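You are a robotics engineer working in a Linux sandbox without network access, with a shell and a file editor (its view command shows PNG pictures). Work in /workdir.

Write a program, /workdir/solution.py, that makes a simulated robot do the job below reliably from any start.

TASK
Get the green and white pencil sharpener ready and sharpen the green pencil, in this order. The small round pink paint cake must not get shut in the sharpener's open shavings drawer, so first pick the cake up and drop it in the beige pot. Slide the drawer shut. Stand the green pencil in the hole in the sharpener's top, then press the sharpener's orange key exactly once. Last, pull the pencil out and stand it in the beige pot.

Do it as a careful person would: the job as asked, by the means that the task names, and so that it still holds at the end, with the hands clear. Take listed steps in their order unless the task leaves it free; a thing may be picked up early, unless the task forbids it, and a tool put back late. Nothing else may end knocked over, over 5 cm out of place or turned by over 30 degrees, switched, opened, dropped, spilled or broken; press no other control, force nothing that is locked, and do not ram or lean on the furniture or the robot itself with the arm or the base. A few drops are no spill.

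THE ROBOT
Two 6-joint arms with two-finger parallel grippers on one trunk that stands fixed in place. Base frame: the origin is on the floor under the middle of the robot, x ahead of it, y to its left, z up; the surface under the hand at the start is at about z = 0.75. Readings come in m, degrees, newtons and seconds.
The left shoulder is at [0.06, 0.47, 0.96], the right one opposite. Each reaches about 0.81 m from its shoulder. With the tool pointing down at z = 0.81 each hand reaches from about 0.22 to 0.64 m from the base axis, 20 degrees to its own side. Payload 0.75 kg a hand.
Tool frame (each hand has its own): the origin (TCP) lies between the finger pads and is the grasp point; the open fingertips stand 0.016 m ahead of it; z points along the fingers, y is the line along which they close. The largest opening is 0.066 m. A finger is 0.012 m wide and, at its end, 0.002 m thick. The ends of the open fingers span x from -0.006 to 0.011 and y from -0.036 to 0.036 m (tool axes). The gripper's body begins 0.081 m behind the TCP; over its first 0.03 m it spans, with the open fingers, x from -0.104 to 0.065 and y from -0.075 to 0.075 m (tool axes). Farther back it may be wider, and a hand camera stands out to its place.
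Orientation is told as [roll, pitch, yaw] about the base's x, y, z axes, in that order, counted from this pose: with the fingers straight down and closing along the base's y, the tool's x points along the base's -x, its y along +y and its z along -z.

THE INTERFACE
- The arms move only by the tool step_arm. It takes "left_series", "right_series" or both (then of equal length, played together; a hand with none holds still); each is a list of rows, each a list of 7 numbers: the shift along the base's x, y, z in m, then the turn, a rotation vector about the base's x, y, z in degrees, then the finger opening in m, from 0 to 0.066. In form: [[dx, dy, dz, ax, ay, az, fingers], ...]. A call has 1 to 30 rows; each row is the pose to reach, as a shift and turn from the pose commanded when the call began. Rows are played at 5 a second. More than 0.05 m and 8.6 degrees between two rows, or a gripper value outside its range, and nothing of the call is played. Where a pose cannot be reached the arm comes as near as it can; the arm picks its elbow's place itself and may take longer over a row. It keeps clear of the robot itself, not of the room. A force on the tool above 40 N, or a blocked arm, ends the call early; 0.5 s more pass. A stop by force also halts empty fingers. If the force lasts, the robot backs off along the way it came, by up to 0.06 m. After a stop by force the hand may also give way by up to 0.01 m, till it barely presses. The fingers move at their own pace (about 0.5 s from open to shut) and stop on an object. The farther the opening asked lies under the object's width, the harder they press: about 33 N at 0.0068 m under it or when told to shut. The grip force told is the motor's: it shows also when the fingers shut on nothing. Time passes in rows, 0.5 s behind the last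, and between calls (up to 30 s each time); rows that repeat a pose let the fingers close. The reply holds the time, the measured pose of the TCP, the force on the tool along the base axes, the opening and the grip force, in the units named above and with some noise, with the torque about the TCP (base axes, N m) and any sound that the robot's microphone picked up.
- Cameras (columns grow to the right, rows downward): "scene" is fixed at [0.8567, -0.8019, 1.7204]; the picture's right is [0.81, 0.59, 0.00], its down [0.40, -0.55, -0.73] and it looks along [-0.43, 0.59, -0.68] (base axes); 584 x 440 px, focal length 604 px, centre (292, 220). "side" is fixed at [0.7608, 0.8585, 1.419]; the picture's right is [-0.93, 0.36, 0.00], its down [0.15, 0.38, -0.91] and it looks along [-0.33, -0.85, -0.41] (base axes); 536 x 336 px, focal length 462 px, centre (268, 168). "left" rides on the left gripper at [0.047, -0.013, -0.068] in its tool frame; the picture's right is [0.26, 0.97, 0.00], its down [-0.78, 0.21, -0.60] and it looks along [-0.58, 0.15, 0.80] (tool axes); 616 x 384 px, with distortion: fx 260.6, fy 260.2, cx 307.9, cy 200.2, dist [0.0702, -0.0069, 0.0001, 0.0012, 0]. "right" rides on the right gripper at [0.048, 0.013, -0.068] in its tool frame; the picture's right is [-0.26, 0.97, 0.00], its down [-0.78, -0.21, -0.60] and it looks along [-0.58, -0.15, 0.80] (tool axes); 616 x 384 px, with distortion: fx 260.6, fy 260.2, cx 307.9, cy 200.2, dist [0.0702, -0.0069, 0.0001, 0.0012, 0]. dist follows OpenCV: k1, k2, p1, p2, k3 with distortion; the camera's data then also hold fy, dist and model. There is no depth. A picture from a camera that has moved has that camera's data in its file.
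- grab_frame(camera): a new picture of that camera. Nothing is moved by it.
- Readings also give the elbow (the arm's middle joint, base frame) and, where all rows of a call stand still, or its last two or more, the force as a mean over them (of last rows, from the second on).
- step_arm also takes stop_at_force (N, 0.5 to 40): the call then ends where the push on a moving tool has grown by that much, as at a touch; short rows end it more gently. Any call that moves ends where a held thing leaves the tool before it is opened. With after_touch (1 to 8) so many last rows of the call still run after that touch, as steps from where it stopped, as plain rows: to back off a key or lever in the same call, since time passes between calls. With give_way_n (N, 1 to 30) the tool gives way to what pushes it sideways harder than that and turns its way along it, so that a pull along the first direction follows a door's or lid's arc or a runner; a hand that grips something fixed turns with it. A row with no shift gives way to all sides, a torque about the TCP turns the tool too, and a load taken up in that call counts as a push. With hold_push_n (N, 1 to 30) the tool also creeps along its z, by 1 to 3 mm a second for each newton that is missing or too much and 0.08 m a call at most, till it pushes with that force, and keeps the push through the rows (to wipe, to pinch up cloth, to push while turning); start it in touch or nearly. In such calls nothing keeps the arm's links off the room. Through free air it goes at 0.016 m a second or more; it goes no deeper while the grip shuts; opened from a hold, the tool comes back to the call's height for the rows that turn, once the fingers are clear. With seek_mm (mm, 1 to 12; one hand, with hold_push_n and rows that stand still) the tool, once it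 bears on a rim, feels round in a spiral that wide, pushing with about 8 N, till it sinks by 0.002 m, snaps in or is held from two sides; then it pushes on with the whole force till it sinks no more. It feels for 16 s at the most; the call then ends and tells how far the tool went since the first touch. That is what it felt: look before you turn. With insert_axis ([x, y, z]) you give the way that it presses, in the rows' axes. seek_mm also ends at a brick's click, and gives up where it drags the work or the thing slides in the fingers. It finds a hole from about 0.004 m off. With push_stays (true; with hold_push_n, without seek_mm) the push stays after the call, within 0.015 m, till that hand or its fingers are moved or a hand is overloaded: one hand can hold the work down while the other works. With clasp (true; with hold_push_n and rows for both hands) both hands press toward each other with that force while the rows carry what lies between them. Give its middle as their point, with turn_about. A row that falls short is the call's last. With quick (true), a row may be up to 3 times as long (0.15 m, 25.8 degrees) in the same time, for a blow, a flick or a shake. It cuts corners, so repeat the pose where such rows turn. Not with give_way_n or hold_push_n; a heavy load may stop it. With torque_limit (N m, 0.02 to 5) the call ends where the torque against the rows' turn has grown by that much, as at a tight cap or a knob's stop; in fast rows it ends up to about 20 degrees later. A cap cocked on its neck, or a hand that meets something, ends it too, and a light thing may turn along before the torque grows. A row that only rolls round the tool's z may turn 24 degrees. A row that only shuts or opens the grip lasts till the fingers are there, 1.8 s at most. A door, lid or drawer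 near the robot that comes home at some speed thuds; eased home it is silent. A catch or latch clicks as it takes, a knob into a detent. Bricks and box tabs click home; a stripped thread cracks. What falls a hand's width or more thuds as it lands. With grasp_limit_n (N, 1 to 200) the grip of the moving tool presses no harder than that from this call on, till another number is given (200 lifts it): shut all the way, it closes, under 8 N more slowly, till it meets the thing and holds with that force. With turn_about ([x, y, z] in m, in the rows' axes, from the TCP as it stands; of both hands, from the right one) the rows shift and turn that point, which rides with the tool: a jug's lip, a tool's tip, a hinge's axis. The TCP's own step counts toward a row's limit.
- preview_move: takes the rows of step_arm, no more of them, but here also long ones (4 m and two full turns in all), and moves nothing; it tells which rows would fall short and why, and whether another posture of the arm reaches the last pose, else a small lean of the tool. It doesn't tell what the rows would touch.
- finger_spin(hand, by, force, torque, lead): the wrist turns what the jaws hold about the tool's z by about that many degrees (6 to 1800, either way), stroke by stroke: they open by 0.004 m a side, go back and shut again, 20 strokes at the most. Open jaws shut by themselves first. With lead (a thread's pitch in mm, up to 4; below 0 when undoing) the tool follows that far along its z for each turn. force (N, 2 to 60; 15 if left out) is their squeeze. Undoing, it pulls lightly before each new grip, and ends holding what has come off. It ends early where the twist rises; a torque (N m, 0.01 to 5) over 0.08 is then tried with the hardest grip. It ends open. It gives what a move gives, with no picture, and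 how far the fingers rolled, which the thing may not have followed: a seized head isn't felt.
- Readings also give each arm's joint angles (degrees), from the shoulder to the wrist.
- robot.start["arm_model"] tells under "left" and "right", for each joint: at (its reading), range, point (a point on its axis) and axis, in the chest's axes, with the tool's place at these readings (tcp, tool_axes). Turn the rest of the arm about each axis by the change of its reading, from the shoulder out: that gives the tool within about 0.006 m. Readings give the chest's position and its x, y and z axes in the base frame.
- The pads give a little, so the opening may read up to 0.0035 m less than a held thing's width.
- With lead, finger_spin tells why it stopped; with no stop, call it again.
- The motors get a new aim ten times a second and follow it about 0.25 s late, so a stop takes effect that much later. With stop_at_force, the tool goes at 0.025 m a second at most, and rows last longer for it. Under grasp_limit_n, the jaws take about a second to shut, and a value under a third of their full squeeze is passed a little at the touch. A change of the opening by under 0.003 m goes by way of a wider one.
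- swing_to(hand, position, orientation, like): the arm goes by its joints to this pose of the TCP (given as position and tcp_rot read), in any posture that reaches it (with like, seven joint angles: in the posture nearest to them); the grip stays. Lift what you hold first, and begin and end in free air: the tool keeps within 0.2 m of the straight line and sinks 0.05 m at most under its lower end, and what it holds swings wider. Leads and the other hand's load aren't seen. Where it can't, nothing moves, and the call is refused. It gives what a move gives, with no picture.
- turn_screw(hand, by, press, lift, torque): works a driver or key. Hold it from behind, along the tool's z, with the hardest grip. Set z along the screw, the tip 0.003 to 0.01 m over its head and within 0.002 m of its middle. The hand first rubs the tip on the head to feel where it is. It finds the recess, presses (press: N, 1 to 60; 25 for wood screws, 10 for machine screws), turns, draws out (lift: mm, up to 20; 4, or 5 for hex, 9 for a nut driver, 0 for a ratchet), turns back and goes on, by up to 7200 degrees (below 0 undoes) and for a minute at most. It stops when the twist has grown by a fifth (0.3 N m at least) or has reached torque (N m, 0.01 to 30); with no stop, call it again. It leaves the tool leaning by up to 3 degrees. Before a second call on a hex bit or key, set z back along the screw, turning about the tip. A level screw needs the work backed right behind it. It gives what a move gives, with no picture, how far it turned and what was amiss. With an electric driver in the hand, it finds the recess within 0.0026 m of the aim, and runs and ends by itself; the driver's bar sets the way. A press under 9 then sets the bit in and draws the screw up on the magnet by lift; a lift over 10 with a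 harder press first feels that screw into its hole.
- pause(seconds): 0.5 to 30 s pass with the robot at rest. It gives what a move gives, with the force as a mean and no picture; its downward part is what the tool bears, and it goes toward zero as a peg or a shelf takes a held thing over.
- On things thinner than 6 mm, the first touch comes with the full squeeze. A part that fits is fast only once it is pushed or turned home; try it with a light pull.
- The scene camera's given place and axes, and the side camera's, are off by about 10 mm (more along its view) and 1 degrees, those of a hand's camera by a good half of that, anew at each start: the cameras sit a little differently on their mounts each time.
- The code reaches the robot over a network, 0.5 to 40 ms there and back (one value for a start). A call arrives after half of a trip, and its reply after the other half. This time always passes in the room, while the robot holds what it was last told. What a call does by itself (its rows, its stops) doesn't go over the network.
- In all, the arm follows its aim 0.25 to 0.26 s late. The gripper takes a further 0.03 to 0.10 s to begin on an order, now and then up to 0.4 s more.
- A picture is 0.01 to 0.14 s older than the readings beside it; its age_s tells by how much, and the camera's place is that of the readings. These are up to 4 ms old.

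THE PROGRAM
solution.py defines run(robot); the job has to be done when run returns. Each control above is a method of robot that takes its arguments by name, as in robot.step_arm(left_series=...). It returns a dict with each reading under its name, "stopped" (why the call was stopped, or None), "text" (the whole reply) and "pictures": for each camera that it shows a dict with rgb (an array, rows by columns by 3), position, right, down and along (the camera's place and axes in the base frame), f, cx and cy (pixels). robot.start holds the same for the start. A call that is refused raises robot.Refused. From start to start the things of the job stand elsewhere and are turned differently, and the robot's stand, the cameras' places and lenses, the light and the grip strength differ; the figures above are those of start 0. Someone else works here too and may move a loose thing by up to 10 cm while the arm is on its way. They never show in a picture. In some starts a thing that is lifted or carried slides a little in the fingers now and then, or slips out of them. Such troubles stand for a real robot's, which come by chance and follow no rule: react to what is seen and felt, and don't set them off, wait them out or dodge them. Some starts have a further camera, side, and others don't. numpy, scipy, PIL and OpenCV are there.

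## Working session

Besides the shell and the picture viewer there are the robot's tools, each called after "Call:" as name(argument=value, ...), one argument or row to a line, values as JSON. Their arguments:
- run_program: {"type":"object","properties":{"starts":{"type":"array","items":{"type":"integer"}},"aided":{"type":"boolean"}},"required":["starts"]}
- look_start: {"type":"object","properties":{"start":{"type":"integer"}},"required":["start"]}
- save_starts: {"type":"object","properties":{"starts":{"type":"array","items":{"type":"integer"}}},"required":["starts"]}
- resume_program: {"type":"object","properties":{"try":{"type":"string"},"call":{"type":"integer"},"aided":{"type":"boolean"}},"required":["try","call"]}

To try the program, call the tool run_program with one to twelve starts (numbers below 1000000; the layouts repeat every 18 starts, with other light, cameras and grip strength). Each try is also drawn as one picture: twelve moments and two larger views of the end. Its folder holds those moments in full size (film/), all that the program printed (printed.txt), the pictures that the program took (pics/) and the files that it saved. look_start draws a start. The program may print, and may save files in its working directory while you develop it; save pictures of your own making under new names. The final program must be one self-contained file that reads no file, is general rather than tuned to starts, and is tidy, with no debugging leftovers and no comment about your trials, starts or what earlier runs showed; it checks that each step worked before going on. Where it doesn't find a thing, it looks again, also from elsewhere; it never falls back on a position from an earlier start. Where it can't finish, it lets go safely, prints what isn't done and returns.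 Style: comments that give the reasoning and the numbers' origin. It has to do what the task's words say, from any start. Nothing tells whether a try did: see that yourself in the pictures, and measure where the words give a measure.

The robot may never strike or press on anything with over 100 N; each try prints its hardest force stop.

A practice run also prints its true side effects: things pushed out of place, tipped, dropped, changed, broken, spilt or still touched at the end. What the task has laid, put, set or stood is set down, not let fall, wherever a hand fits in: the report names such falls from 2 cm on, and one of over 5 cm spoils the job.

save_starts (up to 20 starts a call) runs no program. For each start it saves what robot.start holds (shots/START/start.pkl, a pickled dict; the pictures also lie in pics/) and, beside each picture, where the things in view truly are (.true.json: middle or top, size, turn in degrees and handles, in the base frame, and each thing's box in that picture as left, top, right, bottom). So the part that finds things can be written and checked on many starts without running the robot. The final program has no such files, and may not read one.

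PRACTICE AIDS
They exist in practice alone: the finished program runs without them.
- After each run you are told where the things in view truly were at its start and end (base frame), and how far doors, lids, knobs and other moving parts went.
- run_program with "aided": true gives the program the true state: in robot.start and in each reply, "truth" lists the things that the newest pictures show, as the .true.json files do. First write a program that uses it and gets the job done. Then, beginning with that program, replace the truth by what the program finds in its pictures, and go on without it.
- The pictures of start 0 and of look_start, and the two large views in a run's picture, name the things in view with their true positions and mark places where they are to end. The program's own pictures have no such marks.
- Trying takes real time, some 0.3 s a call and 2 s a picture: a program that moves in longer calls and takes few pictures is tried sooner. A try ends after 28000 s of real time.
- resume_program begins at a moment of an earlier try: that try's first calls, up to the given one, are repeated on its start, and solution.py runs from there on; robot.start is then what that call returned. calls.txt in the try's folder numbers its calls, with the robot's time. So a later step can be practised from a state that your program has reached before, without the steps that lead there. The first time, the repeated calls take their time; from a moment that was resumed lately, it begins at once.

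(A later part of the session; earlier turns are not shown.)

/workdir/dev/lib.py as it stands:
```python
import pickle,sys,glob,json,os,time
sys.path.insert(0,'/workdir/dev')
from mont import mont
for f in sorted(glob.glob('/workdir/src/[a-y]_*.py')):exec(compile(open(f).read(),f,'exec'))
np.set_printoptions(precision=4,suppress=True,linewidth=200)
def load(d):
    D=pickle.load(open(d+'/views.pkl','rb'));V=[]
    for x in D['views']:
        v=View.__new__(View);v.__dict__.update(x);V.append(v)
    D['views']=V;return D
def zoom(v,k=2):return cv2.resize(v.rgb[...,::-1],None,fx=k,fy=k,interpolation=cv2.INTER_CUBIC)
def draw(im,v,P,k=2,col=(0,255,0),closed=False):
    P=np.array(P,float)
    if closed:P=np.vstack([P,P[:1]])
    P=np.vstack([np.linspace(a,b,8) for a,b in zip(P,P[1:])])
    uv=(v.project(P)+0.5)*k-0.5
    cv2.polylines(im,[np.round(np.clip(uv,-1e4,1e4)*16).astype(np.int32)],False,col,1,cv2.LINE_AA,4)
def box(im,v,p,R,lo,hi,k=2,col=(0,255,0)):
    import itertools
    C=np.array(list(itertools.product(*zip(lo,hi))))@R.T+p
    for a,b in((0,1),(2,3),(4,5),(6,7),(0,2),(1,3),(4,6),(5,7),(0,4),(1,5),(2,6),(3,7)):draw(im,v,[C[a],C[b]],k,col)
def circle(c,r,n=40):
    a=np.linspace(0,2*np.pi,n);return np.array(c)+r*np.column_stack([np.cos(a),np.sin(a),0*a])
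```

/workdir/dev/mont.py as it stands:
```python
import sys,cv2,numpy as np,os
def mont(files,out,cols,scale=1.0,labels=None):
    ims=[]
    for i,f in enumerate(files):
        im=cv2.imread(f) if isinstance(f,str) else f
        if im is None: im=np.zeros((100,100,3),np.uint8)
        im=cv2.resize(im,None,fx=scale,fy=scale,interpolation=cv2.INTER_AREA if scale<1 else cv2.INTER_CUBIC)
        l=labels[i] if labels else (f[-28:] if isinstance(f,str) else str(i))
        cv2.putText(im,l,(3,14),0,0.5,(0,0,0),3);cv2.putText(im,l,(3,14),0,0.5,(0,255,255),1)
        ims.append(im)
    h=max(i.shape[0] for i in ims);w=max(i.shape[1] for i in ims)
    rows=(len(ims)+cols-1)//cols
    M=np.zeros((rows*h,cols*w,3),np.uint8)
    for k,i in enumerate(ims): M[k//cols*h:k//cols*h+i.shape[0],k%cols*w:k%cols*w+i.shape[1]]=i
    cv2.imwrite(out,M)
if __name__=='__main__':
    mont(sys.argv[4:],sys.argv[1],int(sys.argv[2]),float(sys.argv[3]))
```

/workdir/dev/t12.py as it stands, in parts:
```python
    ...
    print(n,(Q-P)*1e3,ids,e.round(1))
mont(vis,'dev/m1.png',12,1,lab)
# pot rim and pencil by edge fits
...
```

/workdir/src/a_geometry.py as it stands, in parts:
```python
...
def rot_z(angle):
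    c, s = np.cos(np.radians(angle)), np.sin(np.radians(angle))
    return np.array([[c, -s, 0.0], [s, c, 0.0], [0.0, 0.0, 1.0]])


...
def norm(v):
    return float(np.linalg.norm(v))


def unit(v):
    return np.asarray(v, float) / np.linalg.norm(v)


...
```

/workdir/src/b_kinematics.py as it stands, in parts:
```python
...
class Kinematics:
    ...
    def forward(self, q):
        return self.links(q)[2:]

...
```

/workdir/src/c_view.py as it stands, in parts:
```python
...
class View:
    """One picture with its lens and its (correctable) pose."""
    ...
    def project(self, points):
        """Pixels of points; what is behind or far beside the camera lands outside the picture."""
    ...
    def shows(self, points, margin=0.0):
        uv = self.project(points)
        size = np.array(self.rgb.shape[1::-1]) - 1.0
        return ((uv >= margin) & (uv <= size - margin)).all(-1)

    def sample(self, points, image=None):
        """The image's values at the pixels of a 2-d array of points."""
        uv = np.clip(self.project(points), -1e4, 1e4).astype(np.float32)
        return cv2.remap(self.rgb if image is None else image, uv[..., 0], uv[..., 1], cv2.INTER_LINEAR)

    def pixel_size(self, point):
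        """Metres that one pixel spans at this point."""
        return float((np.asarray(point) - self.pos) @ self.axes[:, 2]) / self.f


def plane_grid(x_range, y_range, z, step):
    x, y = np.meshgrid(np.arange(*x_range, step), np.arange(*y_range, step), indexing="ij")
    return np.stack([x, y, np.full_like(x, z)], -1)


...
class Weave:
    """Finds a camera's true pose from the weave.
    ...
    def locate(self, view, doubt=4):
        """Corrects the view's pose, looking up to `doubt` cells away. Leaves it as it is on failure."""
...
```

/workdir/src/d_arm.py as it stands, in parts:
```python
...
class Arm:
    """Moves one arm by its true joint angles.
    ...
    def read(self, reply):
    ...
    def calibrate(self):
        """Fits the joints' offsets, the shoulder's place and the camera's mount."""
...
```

Call:
run_program(
  starts=[7,3],
  aided=true,
)

```text
start 7: the program crashed; ended at 144 s after 63 calls; force stops 0; side effects: none; picture: runs/006_start7/film.png
truly, at the start (base frame, m): rose paint cake middle [0.49, -0.04, 0.756], turned 34.0 degrees; brush pot middle [0.31, -0.118, 0.8], turned -111.0 degrees; shavings drawer middle [0.54, 0.028, 0.772], slid to 0.054 (shut 0.0, open 0.055); coloured pencil middle [0.372, 0.052, 0.753], turned 71.0 degrees; sharpener hole top [0.614, 0.03, 0.823], turned -89.0 degrees; sharpener key middle [0.586, 0.029, 0.867], slid to -0.0 (shut 0.0, open 0.003); eraser middle [0.3, 0.1, 0.756], turned -90.0 degrees; ink pad middle [0.449, -0.215, 0.756], turned -90.0 degrees; rubber stamp middle [0.45, -0.31, 0.789], turned -78.0 degrees; ink pad lid middle [0.521, -0.215, 0.753], turned to 180.0 degrees (shut 0.0, open 180.0); electric pencil sharpener middle [0.614, 0.03, 0.808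], turned -89.0 degrees; embosser lever middle [0.649, -0.09, 0.846], turned to -24.0 degrees (shut -24.0, open 1.0); dryer switch middle [0.59, -0.4, 0.805], slid to 0.0 (shut 0.0, open 0.01); craft dryer middle [0.555, -0.4, 0.776], turned 180.0 degrees; card embosser middle [0.65, -0.09, 0.775], turned -90.0 degrees
truly, at the end (base frame, m): rose paint cake middle [0.49, -0.04, 0.756], turned 34.0 degrees; brush pot middle [0.31, -0.118, 0.8], turned -111.0 degrees; shavings drawer middle [0.54, 0.028, 0.772], slid to 0.054 (shut 0.0, open 0.055); coloured pencil middle [0.372, 0.052, 0.753], turned 71.0 degrees; sharpener hole top [0.614, 0.03, 0.823], turned -89.0 degrees; sharpener key middle [0.586, 0.029, 0.867], slid to -0.0 (shut 0.0, open 0.003); electric pencil sharpener middle [0.614, 0.03, 0.808], turned -89.0 degrees; embosser lever middle [0.649, -0.09, 0.846], turned to -24.0 degrees (shut -24.0, open 1.0); card embosser middle [0.65, -0.09, 0.775], turned -90.0 degrees; ink pad lid middle [0.521, -0.215, 0.753], turned to 180.0 degrees (shut 0.0, open 180.0); ink pad middle [0.449, -0.215, 0.756], turned -90.0 degrees; electric pencil sharpener cord middle [0.761, 0.028, 0.764]; eraser middle [0.3, 0.1, 0.756], turned -90.0 degrees; electric pencil sharpener plug middle [0.86, 0.03, 0.814], turned -90.0 degrees; rubber stamp middle [0.45, -0.31, 0.789], turned -78.0 degrees; craft dryer cord middle [0.708, -0.302, 0.754]
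truly, parts that move: shavings drawer slides from 0 (shut) to 55 (open) mm: 54 at the start, 54 to 54 on the way, 54 at the end; sharpener key slides from 0 (shut) to 3 (open) mm: -0 at the start, -0 to -0 on the way, -0 at the end; ink pad lid turns from 0 (shut) to 180 (open) degrees: 180 at the start, 180 to 180 on the way, 180 at the end; embosser lever turns from -24 (shut) to 1 (open) degrees: -24 at the start, -24 to -24 on the way, -24 at the end; dryer switch slides from 0 (shut) to 10 (open) mm: 0 at the start, 0 to 0 on the way, 0 at the end
4 right not located
7 right not located
8 right not located
skip right [ 0.58 -0.02  0.99] [30.1529 62.4298 11.5182 37.9414 81.6057 -2.498 ]
skip right [ 0.4  -0.3   0.97] [ 26.2915  19.5384  82.175  178.7192 -98.2459 176.3309]
skip right [ 0.35 -0.1   0.93] [  51.1078   24.4793   79.8748 -180.      -75.6459 -158.8922]
skip right [ 0.4  -0.1   0.92] [  44.6882   49.9791   39.113  -174.6972 -110.224   105.6752]
skip right [ 0.45 -0.15  1.1 ] [  39.9647   16.8526   61.2108  176.5756  -82.2287 -170.1616]
14 right not located
15 right not located
right [ 0.81  0.51 -0.34 -3.57 -0.38  2.67] [-6.4455  5.6319  0.049 ] [ 1.74 -4.38 -7.97  0.03 -0.21 -0.09]
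skip right [ 0.4  -0.1   1.08] [  46.4361   35.9266   32.1695 -180.     -111.9039 -133.5639]
skip right [ 0.3  -0.42  1.1 ] [  10.2017  -20.1727  103.0163 -180.      -97.1564 -169.7983]
skip left [0.58 0.02 0.99] [-30.6891  63.3281  11.5181 -37.8197  80.5796   2.6436]
skip left [ 0.45 -0.    0.98] [-62.246   58.2715  21.2095  42.7133  89.2168  -6.0824]
26 left not located
skip left [0.4  0.3  0.97] [ -27.1195   22.5634   78.6975 -179.0037  -98.7145 -177.142 ]
skip left [0.35 0.1  0.93] [ -51.1288   27.8881   75.5316 -180.      -76.5803  158.8712]
skip left [0.4  0.1  0.92] [ -44.8777   57.8982   25.0543  174.3777 -116.3178 -106.516 ]
skip left [0.45 0.15 1.1 ] [ -40.3677   20.2976   57.2102 -176.4431  -82.8071  169.7993]
Traceback (most recent call last):
  File "solution.py", line 570, in run
    q=a.solve(np.array([0.55,-0.03*sg,1.03]),tool_axes(40*sg,80));q[5]=roll*0.97;a.follow(a.joint_path(a.q,q));look(s,tag='level')
                                                                                 ~~~~~~~~^^^^^^^^^^^^^^^^^^^^^
  File "solution.py", line 501, in follow
    self._play([*aims, aims[-1], aims[-1]] + [self._rest_aim(path[-1])] * relax)
    ~~~~~~~~~~^^^^^^^^^^^^^^^^^^^^^^^^^^^^^^^^^^^^^^^^^^^^^^^^^^^^^^^^^^^^^^^^^^
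  File "solution.py", line 490, in _play
    raise Interrupted(self.reply["stopped"])
<run_path>.Interrupted: stopped in row 12 (left hand): the arm was blocked (hand on the other arm); the commanded pose is now the measured one

start 3: the program crashed; ended at 145 s after 65 calls; force stops 1, the hardest at 40 N; side effects: sharpener is still touched; picture: runs/006_start3/film.png
truly, at the start (base frame, m): rose paint cake middle [0.415, -0.048, 0.756], turned 81.0 degrees; brush pot middle [0.242, -0.177, 0.8], turned -153.0 degrees; shavings drawer middle [0.54, -0.072, 0.772], slid to 0.054 (shut 0.0, open 0.055); coloured pencil middle [0.472, -0.063, 0.753], turned 74.0 degrees; sharpener hole top [0.614, -0.07, 0.823], turned -89.0 degrees; sharpener key middle [0.586, -0.071, 0.867], slid to -0.0 (shut 0.0, open 0.003); ink pad middle [0.449, -0.315, 0.756], turned -90.0 degrees; eraser middle [0.3, 0.0, 0.756], turned -90.0 degrees; rubber stamp middle [0.45, -0.41, 0.789], turned -78.0 degrees; ink pad lid middle [0.521, -0.315, 0.753], turned to 180.0 degrees (shut 0.0, open 180.0); embosser lever middle [0.649, -0.19, 0.846], turned to -24.0 degrees (shut -24.0, open 1.0); electric pencil sharpener middle [0.614, -0.07, 0.808], turned -89.0 degrees; card embosser middle [0.65, -0.19, 0.775], turned -90.0 degrees; dryer switch middle [0.59, -0.5, 0.805], slid to 0.0 (shut 0.0, open 0.01); craft dryer middle [0.555, -0.5, 0.776], turned 180.0 degrees; craft dryer cord middle [0.708, -0.402, 0.754]
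truly, at the end (base frame, m): rose paint cake middle [0.415, -0.048, 0.756], turned 81.0 degrees; brush pot middle [0.242, -0.177, 0.8], turned -153.0 degrees; shavings drawer middle [0.555, -0.089, 0.778], slid to 0.054 (shut 0.0, open 0.055); coloured pencil middle [0.472, -0.063, 0.753], turned 74.0 degrees; sharpener hole top [0.628, -0.097, 0.828], turned -90.0 degrees; sharpener key middle [0.6, -0.104, 0.871], slid to -0.0 (shut 0.0, open 0.003); electric pencil sharpener middle [0.628, -0.095, 0.813], turned -90.0 degrees; embosser lever middle [0.649, -0.191, 0.846], turned to -24.0 degrees (shut -24.0, open 1.0); card embosser middle [0.65, -0.191, 0.775], turned -90.0 degrees; electric pencil sharpener cord middle [0.769, -0.074, 0.761]; ink pad lid middle [0.521, -0.315, 0.753], turned to 180.0 degrees (shut 0.0, open 180.0); electric pencil sharpener plug middle [0.86, -0.07, 0.814], turned -90.0 degrees; ink pad middle [0.449, -0.315, 0.756], turned -90.0 degrees; eraser middle [0.3, 0.0, 0.756], turned -90.0 degrees; rubber stamp middle [0.45, -0.41, 0.789], turned -78.0 degrees; craft dryer cord middle [0.708, -0.402, 0.754]
truly, parts that move: shavings drawer slides from 0 (shut) to 55 (open) mm: 54 at the start, 54 to 54 on the way, 54 at the end; sharpener key slides from 0 (shut) to 3 (open) mm: -0 at the start, -0 to -0 on the way, -0 at the end; ink pad lid turns from 0 (shut) to 180 (open) degrees: 180 at the start, 180 to 180 on the way, 180 at the end; embosser lever turns from -24 (shut) to 1 (open) degrees: -24 at the start, -24 to -24 on the way, -24 at the end; dryer switch slides from 0 (shut) to 10 (open) mm: 0 at the start, 0 to 0 on the way, 0 at the end
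4 right not located
7 right not located
8 right not located
skip right [ 0.58 -0.02  0.99] [31.5901 62.3786 11.5182 37.3693 80.8025 -1.36  ]
skip right [ 0.4  -0.3   0.97] [ 28.1362  17.46    85.8094 179.3582 -96.7204 178.1734]
skip right [ 0.35 -0.1   0.93] [  53.2869   23.7836   81.4788 -180.      -74.7376 -156.7131]
skip right [ 0.4  -0.1   0.92] [  46.4298   47.6417   43.9839 -174.1773 -107.5336  107.2476]
15 right not located
16 right not located
right [-0.72 -0.04 -0.09  2.08  1.22  3.68] [10.6738 -2.2649  0.1758] [ 4.84  5.21 -2.14  0.09 -0.03  0.04]
skip right [ 0.4  -0.1   1.08] [  48.4936   33.3563   36.7616 -180.     -109.8821 -131.5064]
skip right [ 0.3  -0.42  1.1 ] [  12.8334  -23.0043  105.3327 -180.      -97.6716 -167.1666]
skip left [0.58 0.02 0.99] [-31.3054  62.5755  11.5182 -37.5023  80.8125   1.7013]
skip left [0.4  0.3  0.97] [ -27.7613   17.8234   85.6285 -179.2295  -96.5334 -177.8085]
skip left [0.35 0.1  0.93] [ -52.8908   23.9045   81.6547 -180.      -74.4408  157.1092]
skip left [0.4  0.1  0.92] [ -46.1051   47.8339   43.9788  174.2945 -107.38   -106.8894]
Traceback (most recent call last):
  File "solution.py", line 568, in run
    if go(a,np.array(p)*[1,sg,1],tool_axes(ax[0]*sg,ax[1],ax[2]*sg)):look(s,tag='extra')
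       ~~^^^^^^^^^^^^^^^^^^^^^^^^^^^^^^^^^^^^^^^^^^^^^^^^^^^^^^^^^^^
  File "solution.py", line 557, in go
    a.follow(a.joint_path(a.q,q));return True
    ~~~~~~~~^^^^^^^^^^^^^^^^^^^^^
  File "solution.py", line 501, in follow
    self._play([*aims, aims[-1], aims[-1]] + [self._rest_aim(path[-1])] * relax)
    ~~~~~~~~~~^^^^^^^^^^^^^^^^^^^^^^^^^^^^^^^^^^^^^^^^^^^^^^^^^^^^^^^^^^^^^^^^^^
  File "solution.py", line 490, in _play
    raise Interrupted(self.reply["stopped"])
<run_path>.Interrupted: stopped in row 4 (left hand): the force on the tool passed its limit at 40 N (the readings are from after the stop); the commanded pose is now the measured one
```

```bash
cd /workdir; cat > dev/r5.py <<'E'
exec(open('/workdir/dev/lib.py').read())
D=load('runs/005_start7');V=D['views']
class RB:pass
rb=RB();rb.start=D['start'];arms={}
for v in V:v.pos=v.pos-[0.0066,-0.0035,0.0058]
for s in('left','right'):
    a=arms[s]=Arm(rb,s)
    vs=[v for i,v in enumerate(V) if v.cam==s and not 13<i<22]
    js=sorted(glob.glob('runs/005_start7/pics/*_%s.json'%s));j=json.load(open(js[1]))
    pos,ax=a.told.forward(vs[0].rd[s]);j=j.get('camera',j);v0=View(dict(j,rgb=np.zeros((2,2,3))))
    it=(ax.T@(v0.pos-pos),ax.T@v0.axes);a.shots=[(v.rd[s],it,v) for v in vs];a.calibrate()
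E
cat > dev/t14.py <<'E'
exec(open('/workdir/dev/r5.py').read())
a=arms['right'];ims=[]
for i,axis in((12,0),(14,1),(16,1),(18,1)):
    v=V[i];p,R=a.kin.forward(v.rd['right']+a.offsets)
    u,w=np.meshgrid(np.arange(-0.13,0.13,0.0006),np.arange(-0.24,0.03,0.0006))
    P=np.zeros(u.shape+(3,));P[...,axis]=u;P[...,2]=w
    print(i,R.T@(v.pos-p),v.w['right'])
    im=(255*(v.sample(P@R.T+p)[...,::-1]/255.)**0.55).astype(np.uint8).copy()
    for k in range(-12,13,2):
        x=int((k*0.01+0.13)/0.0006);im[::4,x]=(0,255,0);cv2.putText(im,str(k),(x-6,445),0,0.35,(0,0,255))
    for k in range(-24,3,2):
        y=int((k*0.01+0.24)/0.0006);im[y,::4]=(0,255,0);cv2.putText(im,str(k),(0,y+4),0,0.35,(0,0,255))
    ims.append(im)
mont(ims,'dev/m1.png',2,1.4)
E
python3 dev/t14.py
```

```text
12 [ 0.0351  0.3334 -0.0873] 0.066
14 [-0.335   0.032  -0.0919] 0.066
16 [-0.3353  0.0326 -0.0894] 0.0002
18 [ 0.3345 -0.0338 -0.0877] 0.0416
```

View /workdir/dev/m1.png

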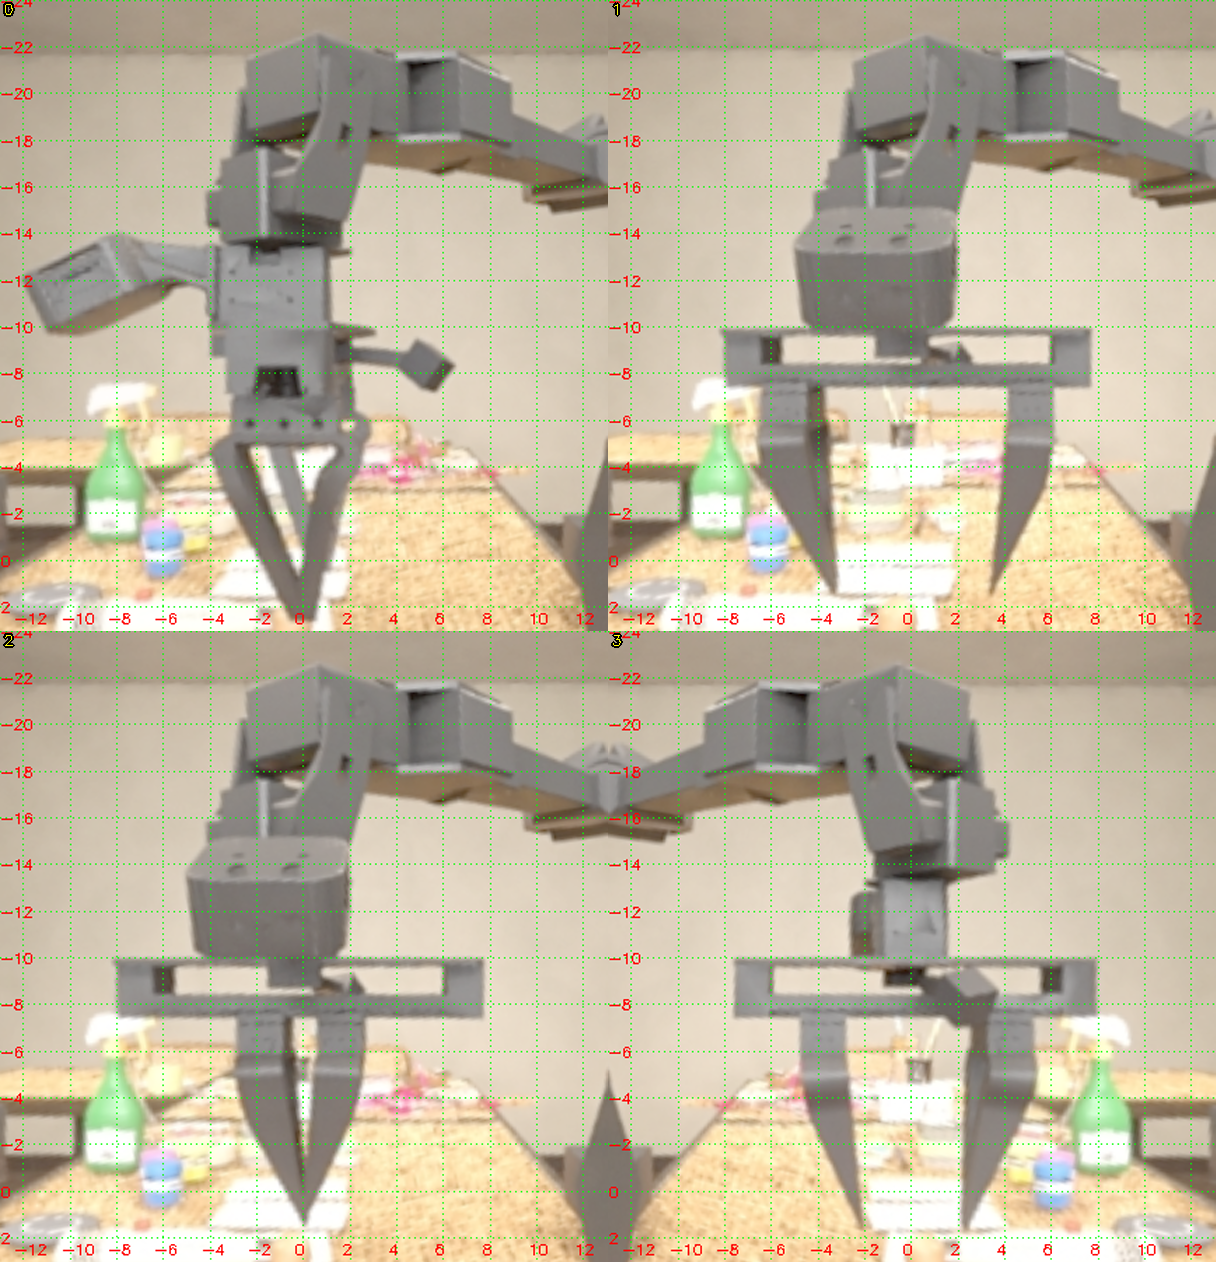

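```bash
cd /workdir; cat > dev/t15.py <<'E'
exec(open('/workdir/dev/r5.py').read())
x,z=np.meshgrid(np.arange(0.10,0.24,0.001),np.arange(0.74,0.92,0.001),indexing='ij');S=np.zeros(x.shape)
for i in(0,2,3,5,6,8,9):
    v=V[i];g=np.log(v.rgb.astype(np.float32)+15);g=cv2.GaussianBlur(g,(0,0),1)
    acc=np.zeros(x.shape+(3,));n=np.zeros(x.shape)
    for y in np.arange(-0.5,0.3,0.02):
        P=np.stack([x,0*x+y,z],-1);ok=v.shows(P,4);d=np.cross(unit(v.pos-[0.17,y,0.8]),[0,1,0])*0.0015
        acc+=(v.sample(P+d,g)-v.sample(P-d,g))*ok[...,None];n+=ok
    S+=np.minimum(np.linalg.norm(acc,axis=-1)/(n+3),0.3)
pk=(S==cv2.dilate(S,np.ones((9,9))))
print(sorted([(round(s,2),round(a,3),round(b,3)) for s,a,b in zip(S[pk].tolist(),x[pk].tolist(),z[pk].tolist())])[::-1][:4])
ims=[]
c=np.array([0.614,0.03,0]);R=rot_z(1)
for i in(0,3,5,11,22,26):
    v=V[i];im=zoom(v,4)
    box(im,v,c,R,(-0.05,-0.042,0.75),(0.05,0.042,0.825),4)
    box(im,v,c,R,(-0.102,-0.034,0.754),(-0.05,0.034,0.792),4,(255,0,0))
    box(im,v,c,R,(-0.115,-0.01,0.776),(-0.102,0.01,0.782),4,(0,0,255))
    draw(im,v,circle(c+[0,0,0.866],0.038),4);draw(im,v,circle(c+[0,0,0.866],0.0055),4,(0,0,255));draw(im,v,circle(c+[-0.028,0,0.872],0.007),4,(255,0,0))
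    u=((v.project(c+[-0.04,0,0.81]))*4).astype(int);h=int(4*0.095/v.pixel_size(c+[-0.04,0,0.81]))
    im=cv2.copyMakeBorder(im,h,h,h,h,0)[u[1]:u[1]+2*h,u[0]:u[0]+2*h];ims.append(cv2.resize(im,(560,560),interpolation=cv2.INTER_AREA))
mont(ims,'dev/m1.png',3,1)
E
python3 dev/t15.py
```

```text
[(1.85, 0.178, 0.836), (1.73, 0.211, 0.745), (1.69, 0.228, 0.822), (1.69, 0.217, 0.821)]
```

View /workdir/dev/m1.png

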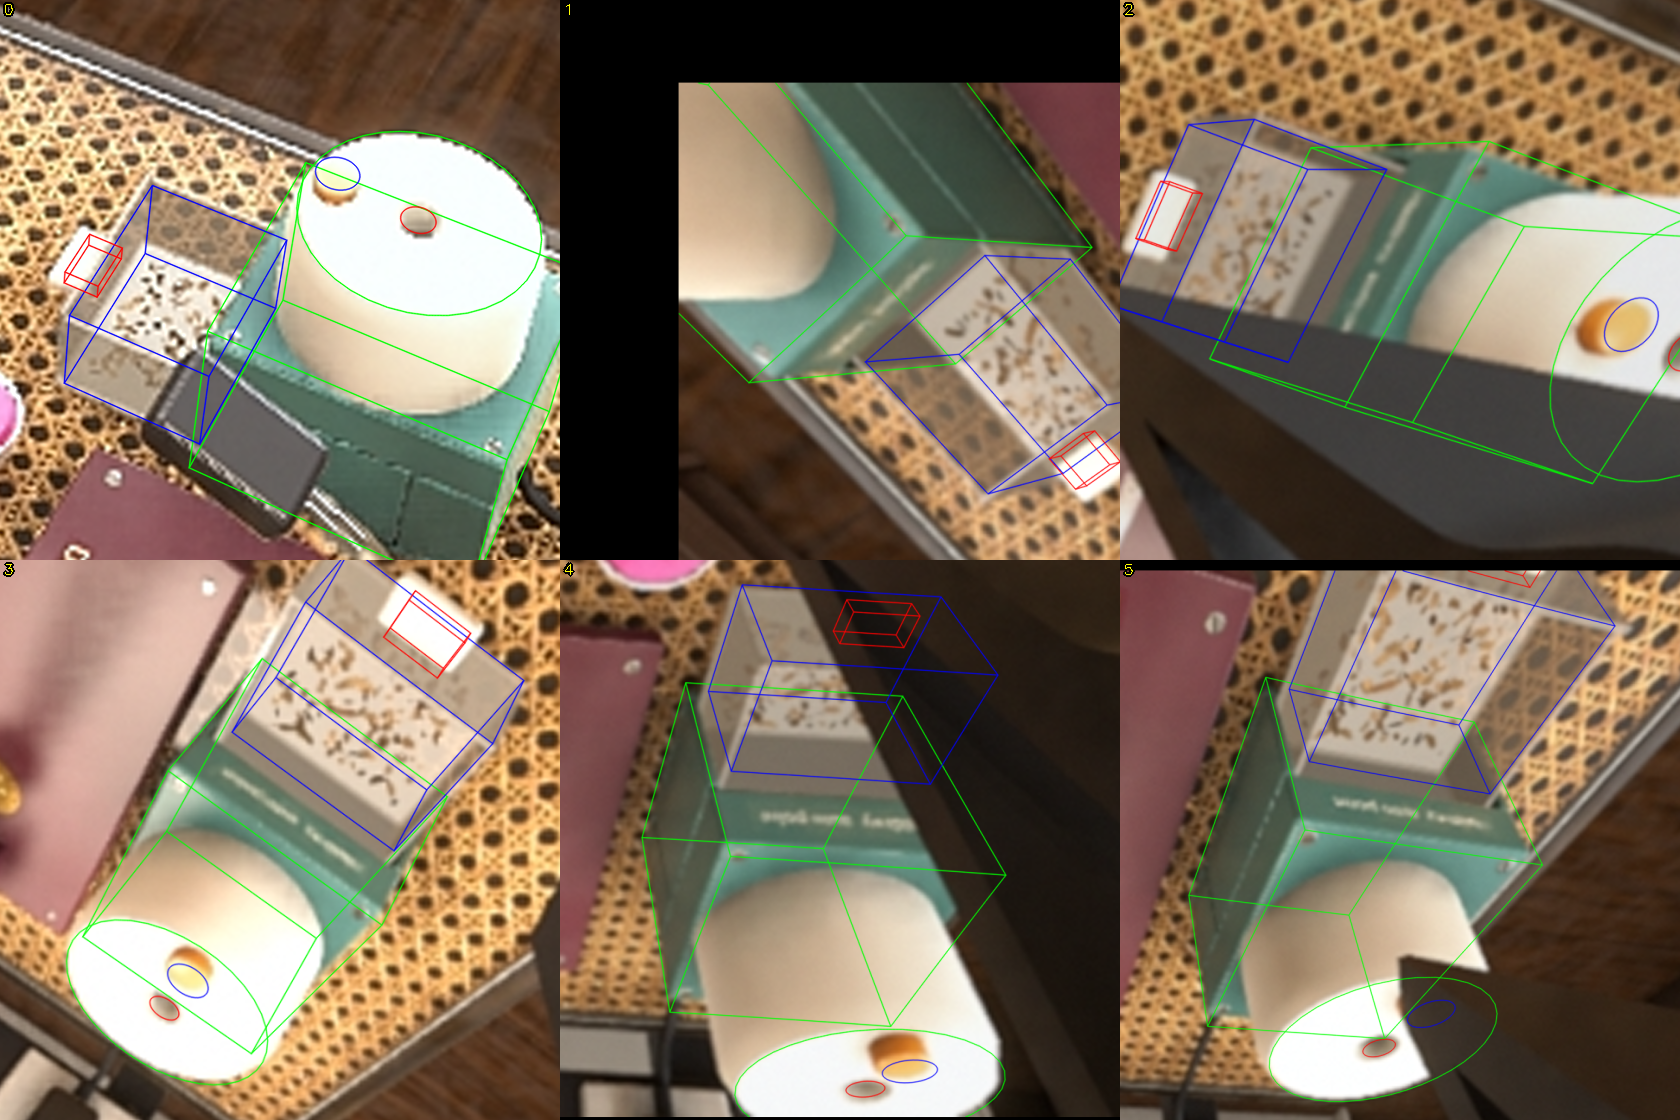

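```bash
cd /workdir; cat > dev/t16.py <<'E'
exec(open('/workdir/dev/r5.py').read())
for i in(0,2,3,5,6,8,9,12):
    v=V[i];xs=np.arange(0.0,0.33,0.0005)
    g=plane_grid((0.0,0.33),(-0.5,0.15),0.82,0.0005)[:,::10];im=v.sample(g).astype(float);ok=v.shows(g,3)
    if ok.sum()<100:continue
    L=np.log(im+15);d=(L[4:]-L[:-4])*(ok[4:]&ok[:-4])[...,None];n=(ok[4:]&ok[:-4]).sum(1)
    s=np.linalg.norm(d.sum(1),axis=-1)/(n+10);pk=[k for k in np.argsort(-s)[:60] if s[k]==s[max(0,k-8):k+9].max()][:3]
    print(i,v.pos[[0,2]],[(round(xs[k+2],3),round(s[k],2),im[k-3][ok[k]].mean(0).round().tolist(),im[min(k+7,659)][ok[k]].mean(0).round().tolist()) for k in sorted(pk) if s[k]>0.12])
E
python3 dev/t16.py | sed 's/np.float64//g'
```

```text
0 [0.7261 1.4562] [((0.164), (0.83), [120.0, 115.0, 113.0], [61.0, 51.0, 44.0]), ((0.24), (0.52), [107.0, 76.0, 47.0], [153.0, 111.0, 68.0]), ((0.252), (0.53), [126.0, 93.0, 60.0], [187.0, 145.0, 98.0])]
2 [0.2558 1.0763] [((0.173), (0.42), [94.0, 88.0, 83.0], [66.0, 53.0, 42.0]), ((0.199), (0.37), [74.0, 51.0, 30.0], [101.0, 70.0, 41.0]), ((0.221), (0.37), [111.0, 81.0, 52.0], [154.0, 114.0, 73.0])]
3 [0.4423 1.0769] [((0.162), (0.3), [73.0, 68.0, 65.0], [49.0, 42.0, 37.0]), ((0.241), (0.2), [76.0, 55.0, 36.0], [96.0, 70.0, 45.0]), ((0.252), (0.21), [95.0, 71.0, 48.0], [121.0, 93.0, 64.0])]
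5 [0.3389 1.0774] [((0.168), (0.5), [65.0, 61.0, 58.0], [48.0, 39.0, 33.0]), ((0.207), (0.39), [60.0, 47.0, 35.0], [79.0, 58.0, 38.0]), ((0.229), (0.4), [85.0, 65.0, 44.0], [115.0, 86.0, 54.0])]
6 [0.3407 1.0865] [((0.146), (0.46), [85.0, 79.0, 75.0], [47.0, 44.0, 41.0]), ((0.168), (0.53), [90.0, 84.0, 80.0], [61.0, 47.0, 37.0]), ((0.228), (0.47), [110.0, 80.0, 48.0], [159.0, 115.0, 68.0])]
8 [0.2564 1.0477] [((0.201), (0.39), [133.0, 92.0, 53.0], [169.0, 118.0, 67.0]), ((0.212), (0.44), [149.0, 106.0, 61.0], [199.0, 142.0, 83.0]), ((0.222), (0.46), [175.0, 127.0, 75.0], [226.0, 168.0, 100.0])]
9 [0.3862 1.0577] [((0.163), (0.26), [80.0, 72.0, 67.0], [61.0, 50.0, 43.0]), ((0.242), (0.27), [94.0, 69.0, 44.0], [124.0, 92.0, 60.0]), ((0.32), (0.34), [163.0, 139.0, 109.0], [218.0, 185.0, 135.0])]
12 [0.3797 1.0138] [((0.16), (0.17), [84.0, 74.0, 66.0], [69.0, 56.0, 47.0]), ((0.218), (0.21), [94.0, 71.0, 51.0], [133.0, 99.0, 67.0]), ((0.238), (0.15), [159.0, 114.0, 68.0], [185.0, 134.0, 80.0])]
```

```bash
cd /workdir; cat >> dev/lib.py <<'E'

def pic(f):
    j=json.load(open(f[:-4]+'.json'));j=j.get('camera',j);v=View(dict(j,rgb=cv2.imread(f)[...,::-1]));v.cam=f[:-4].split('_')[-1];v.name=os.path.basename(f)[:-4];return v
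E
cat > dev/t17.py <<'E'
exec(open('/workdir/dev/lib.py').read())
for run in('006_start7','006_start3'):
  W=Weave()
  for f in [f for f in sorted(glob.glob('runs/%s/pics/*.png'%run)) if '/000_' not in f][:9]:
    v=pic(f);p=v.pos.copy();ok=W.locate(v,5);print(v.name,ok,getattr(v,'holes',None),np.round(getattr(v,'score',0),1),(v.pos-p)*1e3)
E
python3 dev/t17.py
```

```text
003_scene True 706 0 [0.     0.     9.9987]
007_right True 835 [4.5 0.8] [-9.4537 12.2807 -1.5679]
010_right True 504 [6.3 0.8] [-7.3729 -1.9018  3.2244]
012_right True 672 [9.5 1.1] [ 1.2356 -0.0605  5.945 ]
015_right False 341 [1.1 0.9] [0. 0. 0.]
018_right True 906 [11.   1.3] [-5.8428 13.9772  0.7122]
020_right True 680 [9.4 1.1] [-0.5812 13.8843  2.2784]
023_right False 100 [2.  1.3] [0. 0. 0.]
025_right False 43 [0.7 0.7] [0. 0. 0.]
003_scene True 1061 0 [ 0.      0.     -0.6873]
007_right True 920 [6.2 1. ] [14.5204  2.5605  7.496 ]
010_right True 369 [6.2 0.9] [1.3448 0.2285 7.5667]
012_right True 504 [8. 1.] [  2.0116 -11.5342   1.6069]
015_right False 325 [2.2 1.5] [0. 0. 0.]
018_right True 666 [10.   1.5] [20.874  -8.1245  7.7564]
020_right True 630 [7.9 1.5] [17.4437 -6.8204  7.5141]
023_right False 69 [1.2 0.9] [0. 0. 0.]
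025_right False None 0 [0. 0. 0.]
```

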